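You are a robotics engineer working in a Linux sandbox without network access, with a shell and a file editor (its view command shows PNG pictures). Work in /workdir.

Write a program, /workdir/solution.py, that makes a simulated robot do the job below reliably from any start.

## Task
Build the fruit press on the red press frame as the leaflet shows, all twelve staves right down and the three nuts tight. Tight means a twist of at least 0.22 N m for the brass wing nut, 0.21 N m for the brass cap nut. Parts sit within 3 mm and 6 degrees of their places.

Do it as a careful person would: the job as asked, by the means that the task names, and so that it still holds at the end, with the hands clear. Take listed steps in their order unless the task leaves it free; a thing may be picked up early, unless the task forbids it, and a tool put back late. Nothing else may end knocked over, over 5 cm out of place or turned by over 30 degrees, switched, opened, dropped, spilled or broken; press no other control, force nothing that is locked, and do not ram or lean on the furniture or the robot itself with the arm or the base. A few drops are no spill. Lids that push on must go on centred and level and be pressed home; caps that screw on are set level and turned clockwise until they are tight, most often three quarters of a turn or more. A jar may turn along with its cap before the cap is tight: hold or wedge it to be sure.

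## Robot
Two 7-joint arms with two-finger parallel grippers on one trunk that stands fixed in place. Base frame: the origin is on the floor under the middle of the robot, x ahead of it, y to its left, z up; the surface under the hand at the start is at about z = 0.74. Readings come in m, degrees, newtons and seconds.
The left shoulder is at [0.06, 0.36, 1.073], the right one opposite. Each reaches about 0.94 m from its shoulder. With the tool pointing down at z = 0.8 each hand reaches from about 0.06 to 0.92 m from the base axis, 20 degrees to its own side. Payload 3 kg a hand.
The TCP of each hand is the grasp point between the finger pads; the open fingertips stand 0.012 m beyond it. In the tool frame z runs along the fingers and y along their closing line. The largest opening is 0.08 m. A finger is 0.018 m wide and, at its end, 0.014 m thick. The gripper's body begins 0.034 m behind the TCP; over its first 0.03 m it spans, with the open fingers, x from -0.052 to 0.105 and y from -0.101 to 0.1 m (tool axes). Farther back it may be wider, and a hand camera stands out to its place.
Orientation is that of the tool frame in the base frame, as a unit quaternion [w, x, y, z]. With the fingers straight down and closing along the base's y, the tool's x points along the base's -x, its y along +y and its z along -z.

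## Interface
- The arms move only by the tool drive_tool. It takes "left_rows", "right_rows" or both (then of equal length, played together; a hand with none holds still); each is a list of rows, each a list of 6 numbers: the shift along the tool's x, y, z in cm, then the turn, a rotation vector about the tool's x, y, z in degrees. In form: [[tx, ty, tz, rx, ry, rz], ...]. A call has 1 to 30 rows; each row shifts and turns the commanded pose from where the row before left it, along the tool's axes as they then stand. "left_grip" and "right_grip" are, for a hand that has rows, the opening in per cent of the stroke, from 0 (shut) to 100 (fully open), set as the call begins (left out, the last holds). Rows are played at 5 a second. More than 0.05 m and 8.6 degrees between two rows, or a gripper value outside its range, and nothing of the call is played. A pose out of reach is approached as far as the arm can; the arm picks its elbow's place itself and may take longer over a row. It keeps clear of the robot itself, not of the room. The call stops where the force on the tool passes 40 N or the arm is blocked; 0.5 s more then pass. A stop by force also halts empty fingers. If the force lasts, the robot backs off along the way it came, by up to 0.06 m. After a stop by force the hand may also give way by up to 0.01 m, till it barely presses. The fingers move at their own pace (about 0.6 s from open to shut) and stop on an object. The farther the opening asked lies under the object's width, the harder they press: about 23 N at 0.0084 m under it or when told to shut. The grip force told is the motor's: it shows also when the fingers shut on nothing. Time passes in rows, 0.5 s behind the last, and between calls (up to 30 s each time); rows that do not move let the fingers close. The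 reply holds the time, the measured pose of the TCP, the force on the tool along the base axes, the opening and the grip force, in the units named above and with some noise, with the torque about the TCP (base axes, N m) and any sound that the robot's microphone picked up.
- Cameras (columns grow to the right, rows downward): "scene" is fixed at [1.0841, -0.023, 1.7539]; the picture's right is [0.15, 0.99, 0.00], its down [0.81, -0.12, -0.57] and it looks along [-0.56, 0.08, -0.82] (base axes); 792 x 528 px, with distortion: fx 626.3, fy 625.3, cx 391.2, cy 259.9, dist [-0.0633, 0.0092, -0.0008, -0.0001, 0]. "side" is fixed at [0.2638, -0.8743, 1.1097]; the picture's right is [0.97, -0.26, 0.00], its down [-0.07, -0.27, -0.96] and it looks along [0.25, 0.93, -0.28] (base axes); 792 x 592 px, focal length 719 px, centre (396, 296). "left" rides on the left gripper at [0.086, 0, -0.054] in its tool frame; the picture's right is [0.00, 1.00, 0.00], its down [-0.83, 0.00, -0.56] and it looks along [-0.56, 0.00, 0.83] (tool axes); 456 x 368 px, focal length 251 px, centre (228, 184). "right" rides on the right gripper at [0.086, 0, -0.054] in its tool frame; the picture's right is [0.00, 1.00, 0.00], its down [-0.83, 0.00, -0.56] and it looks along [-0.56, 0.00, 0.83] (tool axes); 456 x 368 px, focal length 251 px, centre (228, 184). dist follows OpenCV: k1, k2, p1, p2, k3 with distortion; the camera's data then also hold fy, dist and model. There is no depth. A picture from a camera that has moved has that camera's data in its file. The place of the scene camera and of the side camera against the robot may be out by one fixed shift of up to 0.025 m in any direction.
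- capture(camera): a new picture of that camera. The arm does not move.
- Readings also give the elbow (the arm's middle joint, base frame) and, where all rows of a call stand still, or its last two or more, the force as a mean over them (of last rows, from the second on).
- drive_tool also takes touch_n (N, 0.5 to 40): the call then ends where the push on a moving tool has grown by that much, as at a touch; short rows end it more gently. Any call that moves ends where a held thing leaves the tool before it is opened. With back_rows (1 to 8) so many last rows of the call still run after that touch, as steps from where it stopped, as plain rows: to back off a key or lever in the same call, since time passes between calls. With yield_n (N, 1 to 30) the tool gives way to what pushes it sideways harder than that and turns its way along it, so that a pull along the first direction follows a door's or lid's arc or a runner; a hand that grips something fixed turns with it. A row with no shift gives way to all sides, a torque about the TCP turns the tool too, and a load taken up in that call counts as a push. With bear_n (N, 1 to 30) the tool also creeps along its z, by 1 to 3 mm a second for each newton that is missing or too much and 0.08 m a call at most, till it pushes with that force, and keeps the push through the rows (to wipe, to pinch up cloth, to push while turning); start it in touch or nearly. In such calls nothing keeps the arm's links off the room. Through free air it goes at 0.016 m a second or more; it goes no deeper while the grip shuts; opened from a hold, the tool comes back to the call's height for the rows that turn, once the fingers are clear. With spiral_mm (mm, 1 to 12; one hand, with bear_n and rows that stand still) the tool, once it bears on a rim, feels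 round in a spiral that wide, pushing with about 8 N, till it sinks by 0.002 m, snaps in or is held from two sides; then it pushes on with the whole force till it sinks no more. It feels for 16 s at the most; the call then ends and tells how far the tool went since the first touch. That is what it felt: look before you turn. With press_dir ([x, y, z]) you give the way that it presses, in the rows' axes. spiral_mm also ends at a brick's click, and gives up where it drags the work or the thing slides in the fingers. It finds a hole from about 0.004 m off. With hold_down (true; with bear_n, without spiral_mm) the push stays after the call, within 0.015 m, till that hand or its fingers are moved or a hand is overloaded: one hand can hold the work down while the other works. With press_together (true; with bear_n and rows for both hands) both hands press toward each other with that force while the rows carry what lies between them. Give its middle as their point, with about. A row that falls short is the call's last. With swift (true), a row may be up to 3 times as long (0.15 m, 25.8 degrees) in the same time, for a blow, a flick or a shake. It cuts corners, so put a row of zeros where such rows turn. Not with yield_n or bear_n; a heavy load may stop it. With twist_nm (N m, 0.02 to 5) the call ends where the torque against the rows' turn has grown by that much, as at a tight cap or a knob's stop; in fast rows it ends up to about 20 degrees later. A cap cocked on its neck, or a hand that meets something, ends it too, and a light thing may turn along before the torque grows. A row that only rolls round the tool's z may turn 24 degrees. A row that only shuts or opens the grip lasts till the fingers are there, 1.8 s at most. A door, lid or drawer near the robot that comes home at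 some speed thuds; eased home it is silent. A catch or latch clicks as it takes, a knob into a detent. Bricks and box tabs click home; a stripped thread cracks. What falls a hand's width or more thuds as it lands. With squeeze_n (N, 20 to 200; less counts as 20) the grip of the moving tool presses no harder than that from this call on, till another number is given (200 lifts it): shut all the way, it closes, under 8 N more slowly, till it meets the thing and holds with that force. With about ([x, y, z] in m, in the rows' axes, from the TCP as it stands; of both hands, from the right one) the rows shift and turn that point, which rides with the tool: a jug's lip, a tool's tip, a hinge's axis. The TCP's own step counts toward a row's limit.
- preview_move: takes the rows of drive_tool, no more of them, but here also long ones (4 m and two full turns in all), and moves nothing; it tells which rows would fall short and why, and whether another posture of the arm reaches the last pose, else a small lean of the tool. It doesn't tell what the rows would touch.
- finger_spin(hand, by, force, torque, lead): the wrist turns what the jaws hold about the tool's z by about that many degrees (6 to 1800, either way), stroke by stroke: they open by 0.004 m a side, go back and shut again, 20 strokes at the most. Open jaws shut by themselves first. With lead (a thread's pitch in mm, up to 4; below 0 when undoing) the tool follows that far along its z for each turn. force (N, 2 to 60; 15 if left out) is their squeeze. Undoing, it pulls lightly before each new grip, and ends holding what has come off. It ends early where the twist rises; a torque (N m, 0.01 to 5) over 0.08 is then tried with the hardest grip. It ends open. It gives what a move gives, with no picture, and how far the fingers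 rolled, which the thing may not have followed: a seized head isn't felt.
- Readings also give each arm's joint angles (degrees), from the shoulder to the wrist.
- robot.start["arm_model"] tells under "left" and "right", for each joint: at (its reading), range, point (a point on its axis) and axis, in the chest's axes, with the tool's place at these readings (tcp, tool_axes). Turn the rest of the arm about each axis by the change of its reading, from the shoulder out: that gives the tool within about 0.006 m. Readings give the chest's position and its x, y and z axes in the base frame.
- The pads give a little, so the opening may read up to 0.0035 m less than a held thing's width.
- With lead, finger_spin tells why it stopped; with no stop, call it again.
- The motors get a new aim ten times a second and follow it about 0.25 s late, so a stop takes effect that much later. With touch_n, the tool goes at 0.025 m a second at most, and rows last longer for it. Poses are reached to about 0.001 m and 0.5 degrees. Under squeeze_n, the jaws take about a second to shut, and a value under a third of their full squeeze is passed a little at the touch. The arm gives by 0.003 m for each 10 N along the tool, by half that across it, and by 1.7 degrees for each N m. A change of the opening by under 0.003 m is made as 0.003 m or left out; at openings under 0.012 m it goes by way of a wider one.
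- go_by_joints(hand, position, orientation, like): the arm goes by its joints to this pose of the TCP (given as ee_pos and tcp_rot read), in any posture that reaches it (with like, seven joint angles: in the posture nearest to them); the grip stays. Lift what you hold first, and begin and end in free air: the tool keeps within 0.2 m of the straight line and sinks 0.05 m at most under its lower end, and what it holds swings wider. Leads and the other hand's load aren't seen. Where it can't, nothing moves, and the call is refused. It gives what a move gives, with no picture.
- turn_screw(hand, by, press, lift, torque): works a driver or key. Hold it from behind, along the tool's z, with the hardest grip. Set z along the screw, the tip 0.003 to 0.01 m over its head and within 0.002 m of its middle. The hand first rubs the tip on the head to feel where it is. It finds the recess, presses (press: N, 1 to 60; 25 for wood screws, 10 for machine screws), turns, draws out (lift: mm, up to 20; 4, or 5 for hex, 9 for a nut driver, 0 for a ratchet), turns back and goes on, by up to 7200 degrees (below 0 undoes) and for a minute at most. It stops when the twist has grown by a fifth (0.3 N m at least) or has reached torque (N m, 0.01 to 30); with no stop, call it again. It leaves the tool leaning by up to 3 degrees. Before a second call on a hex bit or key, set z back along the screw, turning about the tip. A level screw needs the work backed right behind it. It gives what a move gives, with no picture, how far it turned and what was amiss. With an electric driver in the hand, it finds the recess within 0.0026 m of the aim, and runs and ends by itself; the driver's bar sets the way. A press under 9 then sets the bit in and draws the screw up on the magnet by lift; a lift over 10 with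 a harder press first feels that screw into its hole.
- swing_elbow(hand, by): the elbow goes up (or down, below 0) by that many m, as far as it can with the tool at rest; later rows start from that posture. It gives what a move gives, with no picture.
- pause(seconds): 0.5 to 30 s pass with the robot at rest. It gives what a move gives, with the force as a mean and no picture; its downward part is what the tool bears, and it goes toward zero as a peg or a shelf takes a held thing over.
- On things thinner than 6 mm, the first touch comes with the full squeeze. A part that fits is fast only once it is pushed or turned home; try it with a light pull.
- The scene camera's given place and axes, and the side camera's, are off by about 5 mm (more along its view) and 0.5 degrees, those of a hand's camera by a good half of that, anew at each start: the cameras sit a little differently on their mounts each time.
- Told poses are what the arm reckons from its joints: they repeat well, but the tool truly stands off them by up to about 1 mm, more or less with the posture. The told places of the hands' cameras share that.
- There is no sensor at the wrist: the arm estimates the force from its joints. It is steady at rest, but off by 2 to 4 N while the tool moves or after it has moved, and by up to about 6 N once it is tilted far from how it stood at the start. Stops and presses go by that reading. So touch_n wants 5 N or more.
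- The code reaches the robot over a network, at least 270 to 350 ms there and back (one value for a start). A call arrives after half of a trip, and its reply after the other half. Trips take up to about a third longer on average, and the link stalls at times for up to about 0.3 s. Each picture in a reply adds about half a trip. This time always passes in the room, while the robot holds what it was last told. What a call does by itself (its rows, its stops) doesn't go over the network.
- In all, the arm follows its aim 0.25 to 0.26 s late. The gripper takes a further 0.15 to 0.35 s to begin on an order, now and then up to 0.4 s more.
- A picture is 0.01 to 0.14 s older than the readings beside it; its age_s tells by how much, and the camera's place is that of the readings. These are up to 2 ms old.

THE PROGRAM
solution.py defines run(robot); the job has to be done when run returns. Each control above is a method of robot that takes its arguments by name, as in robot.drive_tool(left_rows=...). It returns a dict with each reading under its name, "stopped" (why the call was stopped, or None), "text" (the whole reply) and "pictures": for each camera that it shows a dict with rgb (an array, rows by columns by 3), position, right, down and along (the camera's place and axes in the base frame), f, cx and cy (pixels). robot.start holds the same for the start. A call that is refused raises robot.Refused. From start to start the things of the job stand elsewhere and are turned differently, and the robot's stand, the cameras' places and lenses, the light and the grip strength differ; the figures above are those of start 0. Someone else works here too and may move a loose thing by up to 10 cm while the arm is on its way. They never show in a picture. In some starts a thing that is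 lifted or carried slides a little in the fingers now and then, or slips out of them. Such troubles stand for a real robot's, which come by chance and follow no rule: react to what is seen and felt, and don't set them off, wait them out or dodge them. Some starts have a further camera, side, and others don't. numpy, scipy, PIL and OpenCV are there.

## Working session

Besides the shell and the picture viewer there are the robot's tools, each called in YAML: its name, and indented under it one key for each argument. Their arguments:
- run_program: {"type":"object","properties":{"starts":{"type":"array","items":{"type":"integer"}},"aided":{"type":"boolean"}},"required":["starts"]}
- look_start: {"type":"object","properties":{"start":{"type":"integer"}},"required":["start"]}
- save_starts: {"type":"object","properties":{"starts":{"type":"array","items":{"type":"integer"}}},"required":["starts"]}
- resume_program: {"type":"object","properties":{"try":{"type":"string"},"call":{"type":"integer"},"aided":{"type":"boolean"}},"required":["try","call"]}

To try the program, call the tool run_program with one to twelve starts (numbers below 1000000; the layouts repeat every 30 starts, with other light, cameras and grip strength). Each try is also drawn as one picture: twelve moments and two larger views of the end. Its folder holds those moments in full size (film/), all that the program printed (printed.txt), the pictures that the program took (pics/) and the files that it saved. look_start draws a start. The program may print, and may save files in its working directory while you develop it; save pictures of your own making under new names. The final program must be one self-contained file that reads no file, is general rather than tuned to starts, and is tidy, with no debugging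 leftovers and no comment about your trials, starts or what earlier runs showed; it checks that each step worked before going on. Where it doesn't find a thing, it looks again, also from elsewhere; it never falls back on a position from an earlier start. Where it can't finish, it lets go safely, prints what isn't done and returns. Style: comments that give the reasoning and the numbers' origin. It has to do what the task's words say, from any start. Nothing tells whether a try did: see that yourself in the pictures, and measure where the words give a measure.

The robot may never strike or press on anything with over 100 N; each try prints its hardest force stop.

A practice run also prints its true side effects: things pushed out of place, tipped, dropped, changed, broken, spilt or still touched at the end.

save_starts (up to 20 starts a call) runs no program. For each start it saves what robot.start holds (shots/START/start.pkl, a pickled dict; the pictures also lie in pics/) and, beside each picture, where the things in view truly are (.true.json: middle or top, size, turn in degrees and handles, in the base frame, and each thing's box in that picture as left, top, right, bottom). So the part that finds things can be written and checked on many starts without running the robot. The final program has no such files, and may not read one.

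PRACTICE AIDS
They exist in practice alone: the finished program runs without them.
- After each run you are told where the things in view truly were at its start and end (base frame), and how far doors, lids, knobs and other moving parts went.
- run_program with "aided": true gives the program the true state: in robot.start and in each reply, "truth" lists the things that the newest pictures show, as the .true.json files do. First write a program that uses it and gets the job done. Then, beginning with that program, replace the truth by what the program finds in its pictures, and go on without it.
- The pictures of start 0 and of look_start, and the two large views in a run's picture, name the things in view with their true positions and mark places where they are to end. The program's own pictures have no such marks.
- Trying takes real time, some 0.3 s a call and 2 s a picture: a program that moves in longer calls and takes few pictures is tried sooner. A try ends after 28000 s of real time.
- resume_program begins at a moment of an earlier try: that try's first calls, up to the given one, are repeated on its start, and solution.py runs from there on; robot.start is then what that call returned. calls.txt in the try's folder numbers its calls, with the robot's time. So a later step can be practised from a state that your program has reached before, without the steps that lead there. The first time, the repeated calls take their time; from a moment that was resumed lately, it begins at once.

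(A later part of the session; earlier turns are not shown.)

```bash
cd /workdir; cat src/d_arm.py
```

```text
# --------------------------------------------------------------------------
# The arms.
# --------------------------------------------------------------------------

FINGERS_DOWN = turn(Y * 180)
# The hand camera's place on the tool by the data sheet; calibration corrects it.
NOMINAL_MOUNT = from_axes(Y, (-0.8268, 0, -0.5625), (-0.5625, 0, 0.8268), (0.086, 0, -0.054))
STROKE = 0.08
STILL = [0.0] * 6
REACH = 0.77    # from the shoulder, level, with the fingers down and room to rise
TOUCH = 10      # N: the force reading wanders by up to 4 N while the arm moves


class Trouble(Exception):
    """A step did not work out."""


class Stuck(Trouble):
    """There is no way to go on with a part as things stand."""


class Refusal(Trouble):
    """The robot would not make a move."""


def hand_pose(position, yaw=0.0, pitch=0.0):
    """Fingers down. At yaw 0 the camera is on the robot's side of them; a
    pitch below 0 raises it until, at -34, it looks straight down."""
    return shift(*position) @ turn(Z * yaw) @ turn(Y * -pitch) @ FINGERS_DOWN


def lifted(pose, height):
    return shift(z=height) @ pose


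def between(start, end, step, degrees=8.0, extra_turns=0):
    """Poses along a straight line, start left out. The turn is split into a
    lean and a roll about the tool's z, so the roll can go the long way round."""
    change = inv(start) @ end
    axis = np.cross(Z, change[:3, 2])
    lean = unit(axis) * tilt_of(change) if norm(axis) > 1e-9 else np.zeros(3)
    roll = yaw_of(turn(-lean) @ change) + 360 * extra_turns
    travel = place_of(end) - place_of(start)
    count = max(1, int(np.ceil(max(norm(travel) / step, np.hypot(norm(lean), roll) / degrees))))
    return [shift(*(travel * share)) @ start @ turn(lean * share) @ turn(Z * roll * share)
            for share in np.arange(1, count + 1) / count]


class Arm:
    def __init__(self, robot, side):
        self.robot, self.side = robot, side
        self.sign = 1 if side == "left" else -1
        model = robot.start["arm_model"][side]
        chest = from_axes(*robot.start["chest axes"], robot.start["chest position"])
        self.zero = np.array(model["at"])
        self.limits = np.array(model["range"])
        self.pivots = apply(chest, model["point"])
        self.axes = np.array(model["axis"]) @ chest[:3, :3].T
        self.axes /= np.linalg.norm(self.axes, axis=1, keepdims=True)
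        self.zero_pose = chest @ from_axes(*model["tool_axes"], model["tcp"])
        self.roll_sign = np.sign(self.axes[6] @ self.zero_pose[:3, 2])
        self.shoulder = shift(0.06, self.sign * 0.36, 1.073)
        self.berth = Thing("berth", shift(0.06, self.sign * -0.36, 1.073))
        self.skin = hand_skin(self.sign)
        self.mount = NOMINAL_MOUNT
        self.load = None            # the Thing in the fingers
        self.hold = np.eye(4)       # its pose in the tool's frame
        self.held_gap = 0.0         # the opening with which it was taken
        self.read(robot.start)

    def read(self, reply):
        w, x, y, z = reply[self.side + "_tcp_rot"]
        self.pose = shift(*reply[self.side + "_ee_pos"])
        self.pose[:3, :3] = Rotation.from_quat([x, y, z, w]).as_matrix()
        self.joints = np.array(reply[self.side + "_joint angles"])
        self.gap = reply[self.side + "_finger_gap"]
        self.force = np.array(reply[self.side + "_force"])
        self.torque = np.array(reply[self.side + "_ft_torque"])
        self.stopped = reply["stopped"]
        self.reply = reply
        if self.load:
            self.load.pose = self.pose @ self.hold

    # ---- kinematics, to foresee reach, joint ends and the links' whereabouts

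    def forward(self, joints):
        """The tool's pose and each joint's point and axis."""
        turns = Rotation.from_rotvec(self.axes * (joints - self.zero)[:, None], degrees=True)
        rotation, origin = np.eye(3), np.zeros(3)
        pivots, axes = np.zeros((7, 3)), np.zeros((7, 3))
        for k, matrix in enumerate(turns.as_matrix()):
            pivots[k], axes[k] = rotation @ self.pivots[k] + origin, rotation @ self.axes[k]
            rotation = rotation @ matrix
            origin = pivots[k] - rotation @ self.pivots[k]
        moved = shift(*origin)
        moved[:3, :3] = rotation
        return moved @ self.zero_pose, pivots, axes

    def solve(self, goal, joints, rounds=6, tidy=0.0, swivel=0.0):
        """Joint angles near the given ones that reach goal, or None. With tidy the
        upper arm's roll is also drawn toward swivel; at 0 the elbow is at its highest."""
        if joints is None:
            return None
        for _ in range(rounds):
            pose, pivots, axes = self.forward(joints)
            error = np.r_[place_of(goal) - place_of(pose), 0.3 * np.radians(rotvec_of(goal @ inv(pose)))]
            if norm(error) < 0.0005 and tidy * abs(joints[2] - swivel) < 0.5:
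                break
            jacobian = np.vstack([np.cross(axes, place_of(pose) - pivots).T, 0.3 * axes.T])
            inverse = jacobian.T @ np.linalg.inv(jacobian @ jacobian.T + 1e-4 * np.eye(6))
            wish = tidy * (swivel - joints) * (np.arange(7) == 2)
            step = np.degrees(inverse @ error) + wish - inverse @ jacobian @ wish
            joints = joints + step * min(1.0, 25.0 / max(np.abs(step).max(), 1e-9))
        return joints if norm(error) < 0.002 else None

    def stretch(self, place):
        return norm((place - self.pivots[0])[:2])

    def slack(self, joints):
        """Degrees to the nearest joint end. An all but straight elbow counts as one."""
        if joints is None:
            return -1.0
        return float(min((joints - self.limits[:, 0]).min(), (self.limits[:, 1] - joints).min() + 2,
                         joints[3] - 36.0))

    def natural(self, pose, swivel=0.0):
        """The joint angles for a pose with the elbow up, or swivelled out from there, and the
        wrist's roll nearest its middle; None if there are none with 6 degrees to spare."""
        out = place_of(pose) - self.pivots[0]
        guess = np.array([-self.sign * np.degrees(np.arctan2(out[1], out[0])), 15, 0, 120, 0, 50, 0.0])
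        start = self.forward(guess)[0]
        for waypoint in between(start, pose, 0.15, 30.0):
            guess = self.solve(waypoint, guess, 8, 0.5)
        if guess is None:
            return None
        middle = self.limits[6].mean()
        guess[6] = middle + wrap(guess[6] - middle)
        if swivel:      # an upper arm that stands upright can't take the elbow anywhere by rolling
            guess = self.solve(pose, guess, 20, 0.7, swivel) if self.slack(guess) > 6.0 and guess[1] > 25 else None
        return guess if self.slack(guess) > 6.0 else None

    def balls(self, pose, joints, gap, loaded=True):
        """Hand, fingers, wrist, forearm and load as points with radii."""
        _, pivots, axes = self.forward(joints)
        wrist, elbow = pivots[5], pivots[3]
        # The forearm holds the wrist from the left, with a dome on that side.
        left, back = np.sign(self.axes[5, 1]) * axes[5], unit(elbow - wrist)
        links = [(apply(pose, Z * -0.2), 48), (apply(pose, Z * -0.25), 48), ((apply(pose, Z * -0.21) + wrist) / 2, 52),
                 (wrist - 0.01 * left, 56), (wrist + 0.035 * left, 61), (wrist + 0.072 * left, 54),
                 (wrist + 0.08 * left + 0.08 * back, 50), (wrist + 0.06 * left + 0.15 * back, 55),
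                 (wrist + 0.02 * left + 0.23 * back, 72), (elbow, 80)]
        links, radii = map(np.array, zip(*links))
        skin = [self.skin, finger_skin(round(gap, 3))]
        if self.load and loaded:
            skin.append(apply(self.hold, shape_skin(self.load.shape)))
        skin = apply(pose, np.vstack(skin))
        return np.vstack([skin, links]), np.r_[np.zeros(len(skin)), radii * MM]

    # ---- motion

    def order(self, control, **options):
        """One call of the robot. Fingers that have all but shut have lost their load."""
        try:
            self.read(getattr(self.robot, control)(**options))
        except self.robot.Refused as refusal:
            raise Refusal(f"a move was refused: {refusal}") from refusal
        if self.load and self.gap < self.held_gap / 3:
            lost, self.load = self.load, None
            lost.state = "lost"
            raise Trouble(f"the {lost.kind} slipped out of the {self.side} hand")

    def drive(self, rows, opening=None, **options):
        """Plays rows, 30 to a call; tells whether they ran to their end."""
        if opening is not None:
            options[self.side + "_grip"] = float(np.clip(100 * opening / STROKE, 0, 100))
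        options = {name: value for name, value in options.items() if value is not None}
        for first in range(0, len(rows), 30):
            options[self.side + "_rows"] = [[float(value) for value in row] for row in rows[first:first + 30]]
            self.order("drive_tool", **options)
            if self.stopped:
                return False
        return True

    def place_elbow(self, goal, swivel):
        """The arm picks its elbow's place itself, and that drifts from move to move. This brings back
        the posture that leads down to the planned one at goal. A swing keeps the tool at rest but ends
        up to 50 mm short; going by the joints is exact, and keeps the tool near in steps of 80 mm."""
        pose = {"position": self.reply[self.side + "_ee_pos"], "orientation": self.reply[self.side + "_tcp_rot"]}
        posture = self.solve(self.pose, self.natural(goal, swivel), 20)

        def astray():
            return 0.0 if posture is None else norm(self.forward(posture)[1][3] - self.forward(self.joints)[1][3])

        with contextlib.suppress(Refusal):
            if astray() > 0.07 and not swivel:
                self.order("swing_elbow", hand=self.side, by=0.3)
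            for _ in range(4):
                if astray() > 0.025:
                    like = self.joints + (posture - self.joints) / np.ceil(astray() / 0.08)
                    self.order("go_by_joints", hand=self.side, like=like.tolist(), **pose)
                    if swivel or astray() > 0.025: say('elbow', swivel, self.joints, round(astray(), 3))  #DEV

    def follow(self, poses, opening=None, rest=2, **options):
        """Moves through poses, then rests: the arm is 0.25 s behind its aim."""
        steps = [inv(a) @ b for a, b in zip([self.pose] + poses, poses)]
        rows = [[*(place_of(step) * 100), *rotvec_of(step)] for step in steps]
        return self.drive(rows + [STILL] * rest, opening, **options)

    def slide(self, vector, step=0.01, opening=None, rest=2, **options):
        """Shifts the commanded pose by a vector of the base frame."""
        count = max(1, int(np.ceil(norm(vector) / step)))
        row = [*(self.pose[:3, :3].T @ vector * 100 / count), 0, 0, 0]
        return self.drive([row] * count + [STILL] * rest, opening, **options)

    def roll_room(self, way=1):
        """How far the wrist can still roll clockwise, seen from above (or, with -1, back)."""
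        return abs(self.limits[6, int(way * self.roll_sign > 0)] - self.joints[6]) - 14.0

    def roll(self, degrees, step=20.0, rest=2, **options):
        """Rolls about the fingers' axis, and tells how far it really went."""
        count = max(1, int(np.ceil(abs(degrees) / step)))
        pose, wrist = self.pose, self.joints[6]
        self.drive([[0, 0, 0, 0, 0, degrees / count]] * count + [STILL] * rest, **options)
        rough = self.roll_sign * (self.joints[6] - wrist)
        return rough + wrap(yaw_of(inv(pose) @ self.pose) - rough)

    def set_grip(self, opening, **options):
        """The fingers need up to 0.75 s to start and 0.6 s to travel."""
        self.drive([STILL] * 5, opening, **options)

    def viewpoint(self, target, distance, yaw, pitch):
        """The hand's pose with target in the middle of its picture. The yaw counts from the arm's own side."""
        pose = hand_pose((0, 0, 0), self.sign * yaw, pitch)
        return shift(*(target - apply(pose @ self.mount, Z * distance))) @ pose

    def look(self):
        picture = self.robot.capture(camera=self.side)["pictures"][self.side]
        return View(picture, self)
```

```bash
cd /workdir; cat src/e_bench.py
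```

```text
# --------------------------------------------------------------------------
# The bench: what stands where, and how a hand gets about among it.
# --------------------------------------------------------------------------

TABLE = 0.74
# The turn after which a part is the same, and the parts that are the same either way up.
SYMMETRY = {"cage": 180, "stave": 180, "head": 180, "collar": 0.01, "wing nut": 180, "handle": 90, "cap nut": 36}
REVERSIBLE = ("stave", "collar", "handle")
# Large parts first: once known, they can't be taken for small ones.
LOOSE_PARTS = ("head", "cage", "handle", "cap nut", "wing nut", "wing nut", "collar", "collar")


class Bench:
    def __init__(self, robot):
        self.robot = robot
        self.arms = [Arm(robot, "left"), Arm(robot, "right")]
        self.things = [Thing("pedestal", arm.shoulder, "fixed") for arm in self.arms]
        self.frame = None
        self.table = TABLE
        self.active = None

    def others(self, *left_out):
        """The things whose places are known, but for these."""
        return [thing for thing in self.things if thing not in left_out and thing.state != "lost"]

    def all_of(self, kind, state=None):
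        return [thing for thing in self.things if thing.kind == kind and state in (None, thing.state)]

    def arm_at(self, place):
        """The arm on whose side a place lies."""
        return self.arms[int(place[1] < 0)]

    # ---- getting about

    def route(self, arm, goal, gap):
        """Poses up and across to over goal, or None. The way across is the lowest
        one that stays 15 mm off everything, which covers the arm's lag. A long
        way also clears the tallest loose part, wherever that may stand by now."""
        target = arm.natural(goal)
        if target is None:
            return None
        things, step = [*self.others(arm.load), arm.berth], 0.03 if arm.load else 0.042
        lowest = min(arm.pose[2, 3], goal[2, 3])
        if norm((place_of(goal) - place_of(arm.pose))[:2]) > 0.12:
            hanging = arm.pose[2, 3] - arm.balls(arm.pose, arm.joints, gap)[0][:, 2].min()
            lowest = max(lowest, self.table + SPINDLE_TOP * MM + 0.015 + hanging)
        for height in lowest + np.arange(0.0, 0.4, 0.02):
            up, over = (lifted(pose, max(0.0, height - pose[2, 3])) for pose in (arm.pose, goal))
            start = joints = arm.solve(up, arm.joints, 12)
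            for pose in between(up, over, 0.1, 20.0):
                joints = arm.solve(pose, joints, 8)
            if joints is None:
                continue
            # Of the ways round, take the one that the wrist's last joint has room for.
            turns, joints = round(arm.roll_sign * (target[6] - joints[6]) / 360), start
            for pose in between(up, over, 0.02, 8.0, turns):
                joints = arm.solve(pose, joints)
                if arm.slack(joints) < 0 or clearance(*arm.balls(pose, joints, gap), things, 0.015) < 0.015:
                    break
            else:
                # A row at rest at the corner keeps the lagging arm from cutting it.
                rise = between(arm.pose, up, step) + [up] if height > arm.pose[2, 3] + MM else []
                return rise + between(up, over, step, 8.0, turns)
        return None

    def travel(self, arm, goal, opening=None, swivel=0.0):
        """Takes a hand through free air to goal; the other one makes room first."""
        if self.active is not arm:
            self.park(self.arms[arm is self.arms[0]])
            self.active = arm
        self.fly(arm, goal, opening, swivel)

    def fly(self, arm, goal, opening=None, swivel=0.0):
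        def leg(poses):
            if not arm.follow(poses, opening):
                raise Trouble(f"the {arm.side} hand was stopped on its way: {arm.stopped}")
            miss = inv(poses[-1]) @ arm.pose
            if norm(place_of(miss)) > 0.008 or norm(rotvec_of(miss)) > 3.0:
                raise Trouble(f"the {arm.side} hand fell short of its goal")

        across = self.route(arm, goal, max(arm.gap, opening or 0.0))
        if across is None:
            raise Trouble(f"the {arm.side} hand has no free way")
        leg(across)
        arm.place_elbow(goal, swivel)
        if arm.pose[2, 3] > goal[2, 3] + 2 * MM:
            leg(between(arm.pose, goal, 0.025))

    def park(self, arm):
        rest = hand_pose((0.42, arm.sign * 0.58, self.table + 0.41))
        if norm(place_of(rest) - place_of(arm.pose)) > 0.02:
            self.fly(arm, rest)

    # ---- looking

    def look_at(self, arm, target, distance, yaw, pitch):
        """A picture with target in its middle, or None if the hand can't get there."""
        pose = arm.viewpoint(target, distance, yaw, pitch)
        joints = arm.natural(pose)
        if joints is None:
            return None
        points, radii = arm.balls(pose, joints, STROKE)
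        if (min(clearance(points, radii, [*self.others(), arm.berth]), (points[:, 2] - radii).min() - self.table) < 0.02
                or self.route(arm, pose, STROKE) is None):
            return None
        self.travel(arm, pose, STROKE)
        return arm.look()

    def look_closely(self, thing):
        """Up to four pictures of a thing, from different sides where little hides it."""
        distance, others, points = 0.2 + 2 * thing.radius, self.others(thing), thing.skin
        near, stances, views = self.arm_at(thing.middle), [], []
        for arm, yaw, pitch, further in itertools.product(self.arms, range(-180, 180, 30), (-25, 0, 20), (0, 0.1)):
            eye = place_of(arm.viewpoint(thing.middle, distance + further, yaw, pitch) @ arm.mount)
            hidden = np.any([other.shape.hides(apply(inv(other.pose), points), apply(inv(other.pose), eye))
                             for other in others], axis=0)
            stances.append((hidden.mean() + 0.4 * (arm is not near) + 2 * further + abs(yaw + 45) / 900 + abs(pitch) / 200,
                            unit(eye - thing.middle), (arm, thing.middle, distance + further, yaw, pitch)))
        sides = []
        for price, side, stance in sorted(stances, key=lambda item: item[0]):
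            if len(views) < 4 and price < 1.1 and all(side @ other < 0.8 for other in sides):
                view = self.look_at(*stance)
                views, sides = views + [view] * bool(view), sides + [side] * bool(view)
        return views

    def look_round(self, arm):
        """Pictures of the arm's own side of the table, then of the frame from round
        about: seen from several sides, it shows how the camera sits on the hand."""
        views = [self.look_at(arm, apply(self.frame.pose, (x, arm.sign * y, 0.02)), *stance)
                 for x, y, *stance in ((0, 0.4, 0.45, 0, -25), (-0.05, 0, 0.42, 0, -25),
                                       (0, 0, 0.42, -45, 0), (0, 0, 0.42, -100, -5))]
        return [view for view in views if view]

    def survey(self):
        """Finds the frame, calibrates both hand cameras on it and finds all parts."""
        self.things, self.frame, views = self.all_of("pedestal"), None, []
        for arm in self.arms:
            views += [self.first_look(arm), *self.look_round(arm)]
        self.calibrate(views)
        middle = place_of(self.frame.pose)
        for leaflet in find("leaflet", views, self.others(), middle + 0.3 * X, 0.25, 1):
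            if leaflet.convincing:
                self.things.append(Thing("leaflet", leaflet.pose, "fixed"))
        for kind in LOOSE_PARTS:
            found = find(kind, views, self.others(), middle, 0.75, 1 if kind in ("head", "cage") else 3)
            say('survey', kind, [(np.round((thing.middle - middle)[:2] / MM), round(float(thing.rating), 2)) for thing in found], found and found[0].upright)  #DEV
            self.things.append(Thing(kind, self.frame.pose, "lost"))
            if found and found[0].convincing:
                self.adopt(self.things[-1], found[0])
        for thing in self.things:
            if thing.state == "lost":
                self.search(thing, views)

    def first_look(self, arm):
        for y in (0.1, -0.1, 0.3):
            view = self.look_at(arm, np.array([0.5, arm.sign * y, TABLE]), 0.52, 0, -25)
            if view is None or calibrate_on_pads(view) < 0.55:
                continue
            if self.frame is None:
                found = find("frame", [view], self.things, np.array([0.55, 0, TABLE]), 0.45, 1)
                if not found or found[0].edges < 0.55:
                    continue
                self.add_frame(found[0].pose, view)
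            return view
        raise Trouble("the press frame was not found")

    def add_frame(self, pose, view):
        """The frame looks much the same from behind; the racks, which stand nearer
        to its spout's end, tell its front."""
        def racks(frame):
            return [Thing("rack", frame @ at_mm(RACK_X, side * RACK_Y), "fixed") for side in (1, -1)]

        def rating(frame):
            return sum(sighting("rack", rack.pose, [view], [Thing("frame", frame)]).rating for rack in racks(frame))

        self.frame = Thing("frame", max(pose, pose @ turn(Z * 180), key=rating), "fixed")
        say('front', round(rating(self.frame.pose), 2), round(rating(self.frame.pose @ turn(Z * 180)), 2), round(yaw_of(self.frame.pose)))  #DEV
        self.things.append(self.frame)
        for rack in racks(self.frame.pose):
            self.things += [rack, *(Thing("stave", rack.pose @ at_mm((k - 2.5) * RACK_PITCH, 0, RACK_FLOOR))
                                    for k in range(6))]

    def calibrate(self, views):
        """One fit of both mounts and of the frame with its racks. Each picture may
        also be off by itself, as the told poses are."""
        rig = [thing for thing in self.things if thing.kind in ("frame", "rack", "stave")]
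        for reaches in ((5, 3), (3, 2, 1.5)):
            mounts, frame = [arm.mount for arm in self.arms], self.frame.pose

            def mount(x, view):
                k = self.arms.index(view.arm)
                return mounts[k] @ nudge(x[6 * k:6 * k + 6])

            def move(x):
                return frame @ nudge([*x[12:15], 0, 0, x[15]]) @ inv(frame)

            def seen(x, k, thing):
                camera = at_mm(*x[16 + 3 * k:19 + 3 * k]) @ views[k].tool @ mount(x, views[k])
                return inv(camera) @ move(x) @ thing.pose

            sights = [(view, thing.shape, functools.partial(seen, k=k, thing=thing), view.blockers(self.others(thing)))
                      for k, view in enumerate(views) for thing in rig if thing.kind != "stave"]
            sights += [(view, pad_shape(view.gap), lambda x, view=view: inv(mount(x, view)), [])
                       for view in {view.arm: view for view in views[::-1]}.values()]
            fit = Fit(sights, [2, 2, 2, 0.5, 0.5, 0.5] * 2 + [5, 5, 3, 1] + [0.4] * 3 * len(views), reaches)
            for view in {view.arm: view for view in views}.values():
                view.arm.mount = mount(fit.x, view)
            for thing in rig:
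                thing.pose = move(fit.x) @ thing.pose
        self.table = self.frame.pose[2, 3]
        say('calibrated', place_of(self.frame.pose) / MM, round(yaw_of(self.frame.pose), 2), round(fit.match, 2), len(views))  #DEV
        if fit.match < 0.55:
            raise Trouble("the cameras could not be calibrated on the frame")

    def adopt(self, thing, seen):
        """Takes a sighting's pose for a thing's. Of the poses that look the
        same, it keeps the one that is right way up and nearest the old one."""
        upend = thing.kind in REVERSIBLE and seen.pose[:3, 2] @ (Z + 0.3 * thing.pose[:3, 2]) < 0
        pose = seen.upended() if upend else seen.pose
        yaw = yaw_of(inv(thing.pose) @ pose)
        thing.pose, thing.state = pose @ turn(Z * (wrap(yaw, SYMMETRY[thing.kind]) - yaw)), "loose"
        if thing.on_its_side:       # the fingers level its wings as they shut
            thing.pose = thing.pose @ turn(Z * -np.degrees(np.arctan2(*thing.pose[2, :2])))

    def spot(self, thing, views, reach):
        """Updates a loose thing's pose if the pictures show it where it was, or on
        the table within reach of that; tells whether they do."""
        others = self.others(thing)
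        seen = [recognise(thing, views, others)]
        # A poor match may be only a part of the thing, or a nut that lies otherwise.
        if reach and (seen[0].rating < 0.65 or thing.kind == "wing nut"):
            seen += find(thing.kind, views, others, np.array([*thing.middle[:2], self.table]), reach, 2)
        best = max(seen, key=lambda candidate: candidate.rating)
        say('spot', thing.kind, [f'{c.edges:.2f}/{c.colour:.2f}' for c in seen], mmdeg(inv(thing.pose) @ best.pose))  #DEV
        if best.convincing:
            self.adopt(thing, best)
        return best.convincing

    def guess(self, kind, views, others, place, reach):
        """The best sighting of a part within reach of a place. One that rests on the
        table in a usual way is preferred, as the fit then had less freedom."""
        place = np.array([*place[:2], self.table])
        anyhow = locate(kind, views, [*others, Thing("surround", self.frame.pose)], place, reach)
        return max([anyhow, *find(kind, views, others, place, reach, 2)],
                   key=lambda seen: seen.rating - 0.03 * (seen is anyhow))

    def search(self, thing, views=()):
        """Finds a thing that is not where it was, however it lies: in the pictures at
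        hand, round its last place, all over the table, then low in under the tray."""
        thing.state, last, middle = "lost", np.array([*thing.middle[:2], self.table]), place_of(self.frame.pose)
        if views and self.follow_up(thing, views, middle, 0.8):
            return
        high, low = ((0.42, 0, -25), (0.45, -50, 0), (0.42, -110, -15)), ((0.38, 0, 25), (0.38, -60, 25), (0.38, -120, 25))
        rounds = [(last, high)] + [(middle + (x, y, 0), high) for y in (0.15, 0.5, -0.15, -0.5) for x in (-0.12, 0.18)]
        rounds += [(middle + (0, y, 0), low) for y in (0.02, -0.02) if thing.kind not in ("cage", "head")]
        for place, stances in rounds:
            arm = self.arms[int(place[1] < middle[1])] if stances is low else self.arm_at(place)
            views = [view for stance in stances if (view := self.look_at(arm, place, *stance))]
            if views and self.follow_up(thing, views, place, 0.35):
                return
        raise Stuck(f"the {thing.kind} was not found")

    def follow_up(self, thing, views, place, reach):
        """Looks closely at the best few sightings of a lost thing, till one proves right."""
        others, wrong = self.others(thing), []
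        for _ in range(3):
            rough = self.guess(thing.kind, views, others + wrong, place, reach)
            say('guess', thing.kind, (rough.middle - place_of(self.frame.pose)) / MM, f'tilt {tilt_of(rough.pose):.0f} {rough.edges:.2f}/{rough.colour:.2f}')  #DEV
            if rough.rating < 0.33 or rough.colour < 0.2:
                break
            self.adopt(thing, rough)
            try:
                close = self.look_closely(thing) + best_views(thing, views, others)[:1]
            finally:
                thing.state = "lost"
            seen = max(self.guess(thing.kind, close, others, rough.middle, 0.04 + thing.radius),
                       sighting(thing.kind, rough.pose, best_views(rough, close, others), others, FREE),
                       key=lambda candidate: candidate.rating)
            say('close', len(close), (seen.middle - place_of(self.frame.pose)) / MM, f'tilt {tilt_of(seen.pose):.0f} {seen.edges:.2f}/{seen.colour:.2f}')  #DEV
            if seen.convincing and seen.colour > 0.3:
                self.adopt(thing, seen)
                return True
            wrong.append(rough)
        return False

    def review(self):
        """Checks where all loose things are, as one may have fallen or been knocked or moved."""
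        views = [view for arm in self.arms for view in self.look_round(arm)]
        for thing in self.things:
            if (thing.state == "loose" and sum(view.share(thing, self.others(thing)) for view in views) > 0.6
                    and not self.spot(thing, views, 0)):
                thing.state = "lost"
        for thing in sorted(self.things, key=lambda thing: -thing.radius):
            if thing.state == "lost":
                with contextlib.suppress(Stuck):
                    self.search(thing, views)
```

```bash
cd /workdir; cat src/f_grips.py
```

```text
# --------------------------------------------------------------------------
# Where each part belongs, and the ways to hold it.
# --------------------------------------------------------------------------

HOVER = 0.05    # from this far back, the hand's camera has a grip's place in its middle


@dataclasses.dataclass
class Grip:
    """A way to hold a part: the tool's pose in the part's frame, the part's
    width there, the opening to come with, and a price (0 for the best way)."""
    pose: np.ndarray
    width: float
    opening: float
    price: float = 0.0
    slant: bool = False     # the hand comes in along its fingers, not from above
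    rough: bool = False     # the part may turn as the fingers shut
    out: np.ndarray = None  # the shift that frees the part, if it can't leave as the hand came
    swivel: float = 0.0     # the upper arm's roll, to keep the wrist off a post or the bar

    def back(self, tool):
        return -tool[:3, 2] if self.slant or abs(tool[2, 1]) > 0.1 else Z

    def fits(self, gap):
        """The pads give by up to 3.5 mm."""
        return gap > 1.5 * MM if self.rough else -4 * MM < gap - self.width < 2 * MM


def grips_from_above(x, z, yaws, width, opening, about=0.0, price=0.0, lean=0.0):
    """Grips at (x, 0, z) mm of a part, turned by about round its z. At yaw 0 the
    fingers close along y; a lean above 0 is away from the camera."""
    return [Grip(turn(Z * about) @ hand_pose((x * MM, 0, z * MM), yaw, -lean), width * MM, opening * MM, price)
            for yaw in yaws]


def finger_drop(lean):
    """How far (mm) the fingers' lowest corner is under the TCP."""
    return FINGERTIP * np.cos(np.radians(lean)) + 9 * abs(np.sin(np.radians(lean)))


@dataclasses.dataclass
class Part:
    """A kind of part: its seats on the frame, the turn after which it sits the same,
    how far (mm) over its seat it first meets something, and its grips when upright."""
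    seats: list
    period: int
    entry: float
    grips: list


def on_posts(z):
    return [at_mm(0, side * POST_Y, z) for side in (1, -1)]


HEAD_SEAT = POST_SHOULDER - BAR_FOOT
PARTS = {
    # Held across the double wall of the top hoop, at one of the slots.
    "cage": Part([at_mm(z=TRAY_FLOOR) @ turn(Z * 90)], 180, PIN_TOP - TRAY_FLOOR,
                 [grip for k in range(12)
                  for grip in grips_from_above(SLOT_RADIUS, CAGE_TOP - 8, (90, -90), 15, 36, 15 + 30 * k)]),
    "stave": Part([turn(Z * (15 + 30 * k)) @ at_mm(SLOT_RADIUS, 0, TRAY_FLOOR) for k in range(12)], 180, CAGE_TOP,
                  [grip for lean in (0, 20, -20) for grip in grips_from_above(
                      0, STAVE_LENGTH - 9, (90, -90), 10, 26, price=abs(lean) / 30, lean=lean)]),
    # By the spindle's square, best closing along the bar: the camera then sees both holes.
    "head": Part([at_mm(z=HEAD_SEAT) @ turn(Z * 90)], 180, POST_TOP - POST_SHOULDER,
                 grips_from_above(0, SQUARE_FOOT + FINGERTIP, (90, -90), 10, 34)
                 + grips_from_above(0, SQUARE_FOOT + FINGERTIP, (0, 180), 10, 34, price=1.0)),
    # The small parts are held with the fingertips just over whatever they rest on.
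    "collar": Part(on_posts(HEAD_SEAT + BAR_TOP), 15, POST_TOP - HEAD_SEAT - BAR_TOP,
                   grips_from_above(0, FINGERTIP + 1, range(0, 360, 15), 24, 36)),
    "wing nut": Part(on_posts(HEAD_SEAT + BAR_TOP + COLLAR_TOP), 30, POST_TOP - HEAD_SEAT - BAR_TOP - COLLAR_TOP,
                     grips_from_above(0, FINGERTIP + 2, (0, 180), 17, 30)),
    # Across the hub's corners, between the arms; close to the robot the hand has to lean.
    "handle": Part([at_mm(z=HEAD_SEAT + SQUARE_FOOT)], 90, SPINDLE_TOP - SQUARE_FOOT,
                   [grip for lean in (0, 15, -15) for grip in grips_from_above(
                       0, finger_drop(lean) + 1, (45, 135, 225, 315), 39.6, 56, price=abs(lean) / 30, lean=lean)]),
    "cap nut": Part([at_mm(z=HEAD_SEAT + SQUARE_FOOT + HANDLE_TOP)], 36, SPINDLE_TOP - SQUARE_FOOT - HANDLE_TOP,
                    grips_from_above(0, CAP_TOP - 3, range(0, 360, 36), 27.5, 42)),
}
SMALL = ("collar", "wing nut", "cap nut")


def grip_on_wing_tips(lean, camera):
    """For a wing nut on its side, whose y is up. The hand leans toward the nut's
    top, with its camera on that side (1) or on the other one (-1). The fingers'
    lowest corner all but touches the table, and the tips come as far inside both
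    of its edges as that allows."""
    cos, sin = np.cos(np.radians(lean)), np.sin(np.radians(lean))
    along, under = -(cos * Y + sin * Z), cos * Z - sin * Y
    inside = (HUB_RADIUS - 0.3) / (cos + sin)
    place = WING_TIP_Z * Z - (FINGERTIP - inside) * along - (9 - inside) * under
    return Grip(from_axes(camera * under, np.cross(along, camera * under), along, place * MM), 0.0412, 0.054)


# At the table the hand can lean 20 degrees toward its camera and 48 away from it.
# Swung from one to the other, it raises a lying wing nut by 68 degrees. Let go on
# its foot's rim, the nut drops the last 22 by itself: it would tip back from 42.
RAISING_GRIPS = [grip_on_wing_tips(20, 1), grip_on_wing_tips(48, -1)]

# Where a large part can be pinched when it has fallen: the place, the line along which the
# fingers shut, and the width. A rod is given by its own line instead, and pinched across it.
FLATS = {"stave": [(Z * z, line, width) for z in (12, 35, 60, 85, 108) for line, width in ((X, 10), (Y, 26))],
         "cage": [(point + Z * z, unit(point), 15) for point in ring(SLOT_RADIUS, 0, 12, 15) for z in (7, 79)]}
RODS = {"handle": [(line * far + Z * 6, line, 12.4) for line in (X, -X, Y, -Y) for far in (30, 45)],
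        "head": [(Z * z, Z, 14) for z in (95, 112)]}


def pinches(thing):
    """Grips on a large part as it lies, at any lean that keeps the hand off the part. The
    place is in the pads' middle, or else 4 mm from the fingers' lowest corner."""
    matrix, grips = thing.pose[:3, :3], []
    places = [(point, matrix @ line, width) for point, line, width in FLATS.get(thing.kind, [])]
    places += [(point, np.cross(matrix @ line, Z), width) for point, line, width in RODS.get(thing.kind, [])]
    for (point, line, width), side, lean, shallow in itertools.product(
            places, (1, -1), (0, 20, -20, 36, -36, 44, -44, 50, -50, 56, -56), (False, True)):
        if norm(line) < 0.2 or abs(line[2]) > 0.7:
            continue
        line = side * unit(line)
        down = unit(line[2] * line - Z)
        sink = at_mm(z=4 - finger_drop(lean)) @ turn(Y * lean) if shallow else turn(Y * lean) @ at_mm(z=-3)
        tool = from_axes(np.cross(line, down), line, down, apply(thing.pose, point * MM)) @ sink
        opening = (width + 16) * MM
        hand = apply(tool, np.vstack([hand_skin(1), finger_skin(round(opening, 3))]))
        if clearance(hand, 0.0, [thing], 3 * MM) > 2 * MM:
            price = 0.2 + 0.15 * shallow + abs(lean) / 300 + abs(line[2]) / 2
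            grips.append(Grip(inv(thing.pose) @ tool, width * MM, opening, price, True))
    return grips


@functools.lru_cache(maxsize=8)
def rough_grips(kind, up):
    """Every other way, aslant or by the pads' corners, to get hold of a small part whose
    own direction up points upward: those where the pads meet its widest spot squarely."""
    rest = np.eye(4)
    rest[:3, :3] = Rotation.align_vectors([Z], [up])[0].as_matrix()
    outline = apply(rest, np.vstack([SHAPES[kind].points, SHAPES[kind].corners()]))
    under = np.r_[(outline.min(axis=0) + outline.max(axis=0))[:2] / 2, outline[:, 2].min()]
    rest, outline, grips = shift(*-under) @ rest, outline - under, []
    for yaw, lean, rise, ahead in itertools.product(range(0, 360, 10), (0, -10, 10, -20, 20, 34, 48), (1, 5, 12),
                                                    (0, -4, 4, -8, 8, -12, 12, -17, 17)):
        tool = turn(Z * yaw) @ hand_pose((ahead * MM, 0, (finger_drop(lean) + rise) * MM), 0, -lean)
        x, y, z = apply(inv(tool), outline).T / MM
        depth = np.minimum(8.7 - np.abs(x), np.minimum(11.0 - z, z + 5.5))      # inside the pads' outline
        near = depth > -3
        if not near.any():
            continue
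        ends = [near & (y > y[near].max() - 0.25), near & (y < y[near].min() + 0.25)]
        margin, width = min(depth[end].max() for end in ends), np.ptp(y[near])
        skew = max(max(values[a].min() - values[b].max() for a, b in (ends, ends[::-1])) for values in (x, z))
        if margin > 1.2 and skew < 0.25 * width and width > 3:
            pose = inv(rest) @ tool @ at_mm(y=(y.min() + y.max()) / 2)
            # A single wing is a poor hold: the nut twists out of it.
            price = float(0.3 + 0.8 * ramp(margin, 4, 1) + abs(lean) / 200 + ramp(skew, 0, 0.5 * width) + 1.5 * (width < 12))
            grips += [Grip(pose, width * MM, (np.ptp(y) + 6) * MM, price + 0.1 * slant, slant, True)
                      for slant in ((False, True) if lean > 10 else (False,))]
    return grips


def fingertips_on(thing):
    """The ways to bring the shut fingers' tips to 2 mm over a part's top, or anywhere along a stave."""
    skin, grips = thing.skin, []
    points = apply(thing.pose, np.outer((8, 34, 60, 86, 112), Z * MM)) if thing.kind == "stave" else [thing.middle]
    for point, yaw, lean in itertools.product(points, range(0, 360, 30), (0, 20, -20, 34, 48)):
        apart = np.linalg.norm((skin - point)[:, :2], axis=1)
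        top = skin[apart < apart.min() + 0.012, 2].max()
        tool = hand_pose((*point[:2], top + (finger_drop(lean) + 2) * MM), yaw, -lean)
        grips.append(Grip(inv(thing.pose) @ tool, 0.0, 0.0, abs(lean) / 200 + 3 * norm(point - thing.middle), lean > 20))
    return grips


def all_grips(thing):
    """Every way to get hold of a part as it lies."""
    grips = RAISING_GRIPS if thing.on_its_side else PARTS[thing.kind].grips
    return grips + (rough_grips(thing.kind, tuple(np.round(thing.pose[2, :3], 2))) if thing.kind in SMALL else pinches(thing))


@functools.cache
def hand_drops():
    """For each lean of the hand: the lean, the way up in the tool's frame, and how high the TCP
    has to be so that the fingers clear the table by 1 mm and the rest of the hand by 4."""
    leans = np.arange(-54, 55, 2)
    ups = np.array([hand_pose(Z, 0, -lean)[2, :3] for lean in leans])
    return leans, ups, np.maximum((finger_drop(leans) + 1) * MM, 4 * MM - (hand_skin(1) @ ups.T).min(axis=0))


def landing(kind, hold):
    """How a part in the hand is best put on the table at the origin: the price of what then
    remains to be done (0 once it will stand, 1 for each further swing), and its pose.
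    A stave stands only if it is plumb; the other parts right themselves from 22 degrees."""
    leans, ups, drops = hand_drops()
    heights = apply(hold, shape_skin(SHAPES[kind])) @ ups.T
    aloft = np.maximum(0, drops + heights.min(axis=0))
    tilts = np.degrees(np.arccos(np.clip(ups @ hold[:3, 2], -1, 1)))
    tilts = np.minimum(tilts, 180 - tilts) if kind in REVERSIBLE else tilts
    prices = np.where(tilts < (3 if kind == "stave" else 23), tilts / (130 if kind in SMALL else 30),
                      0.8 + (tilts > 115) + np.abs(tilts - 90) / 150 + np.ptp(heights, axis=0) / 0.3 * (kind == "cage"))
    best = np.argmin(prices + np.abs(leans) / 110 * (prices < 0.8) + np.abs(leans) / 300 * (prices >= 0.8)
                     + aloft / 0.01 + 9 * (aloft > 0.005))
    pose = hand_pose(Z, 0, -leans[best]) @ hold
    if tilts[best] < 3:
        up = np.sign(pose[2, 2]) * pose[:3, 2]
        pose = turn(np.degrees(np.cross(up, Z))) @ pose
    put = Thing(kind, pose)
    return prices[best] + aloft[best] / 0.01, shift(*-put.middle[:2], aloft[best] - put.skin[:, 2].min()) @ pose
```

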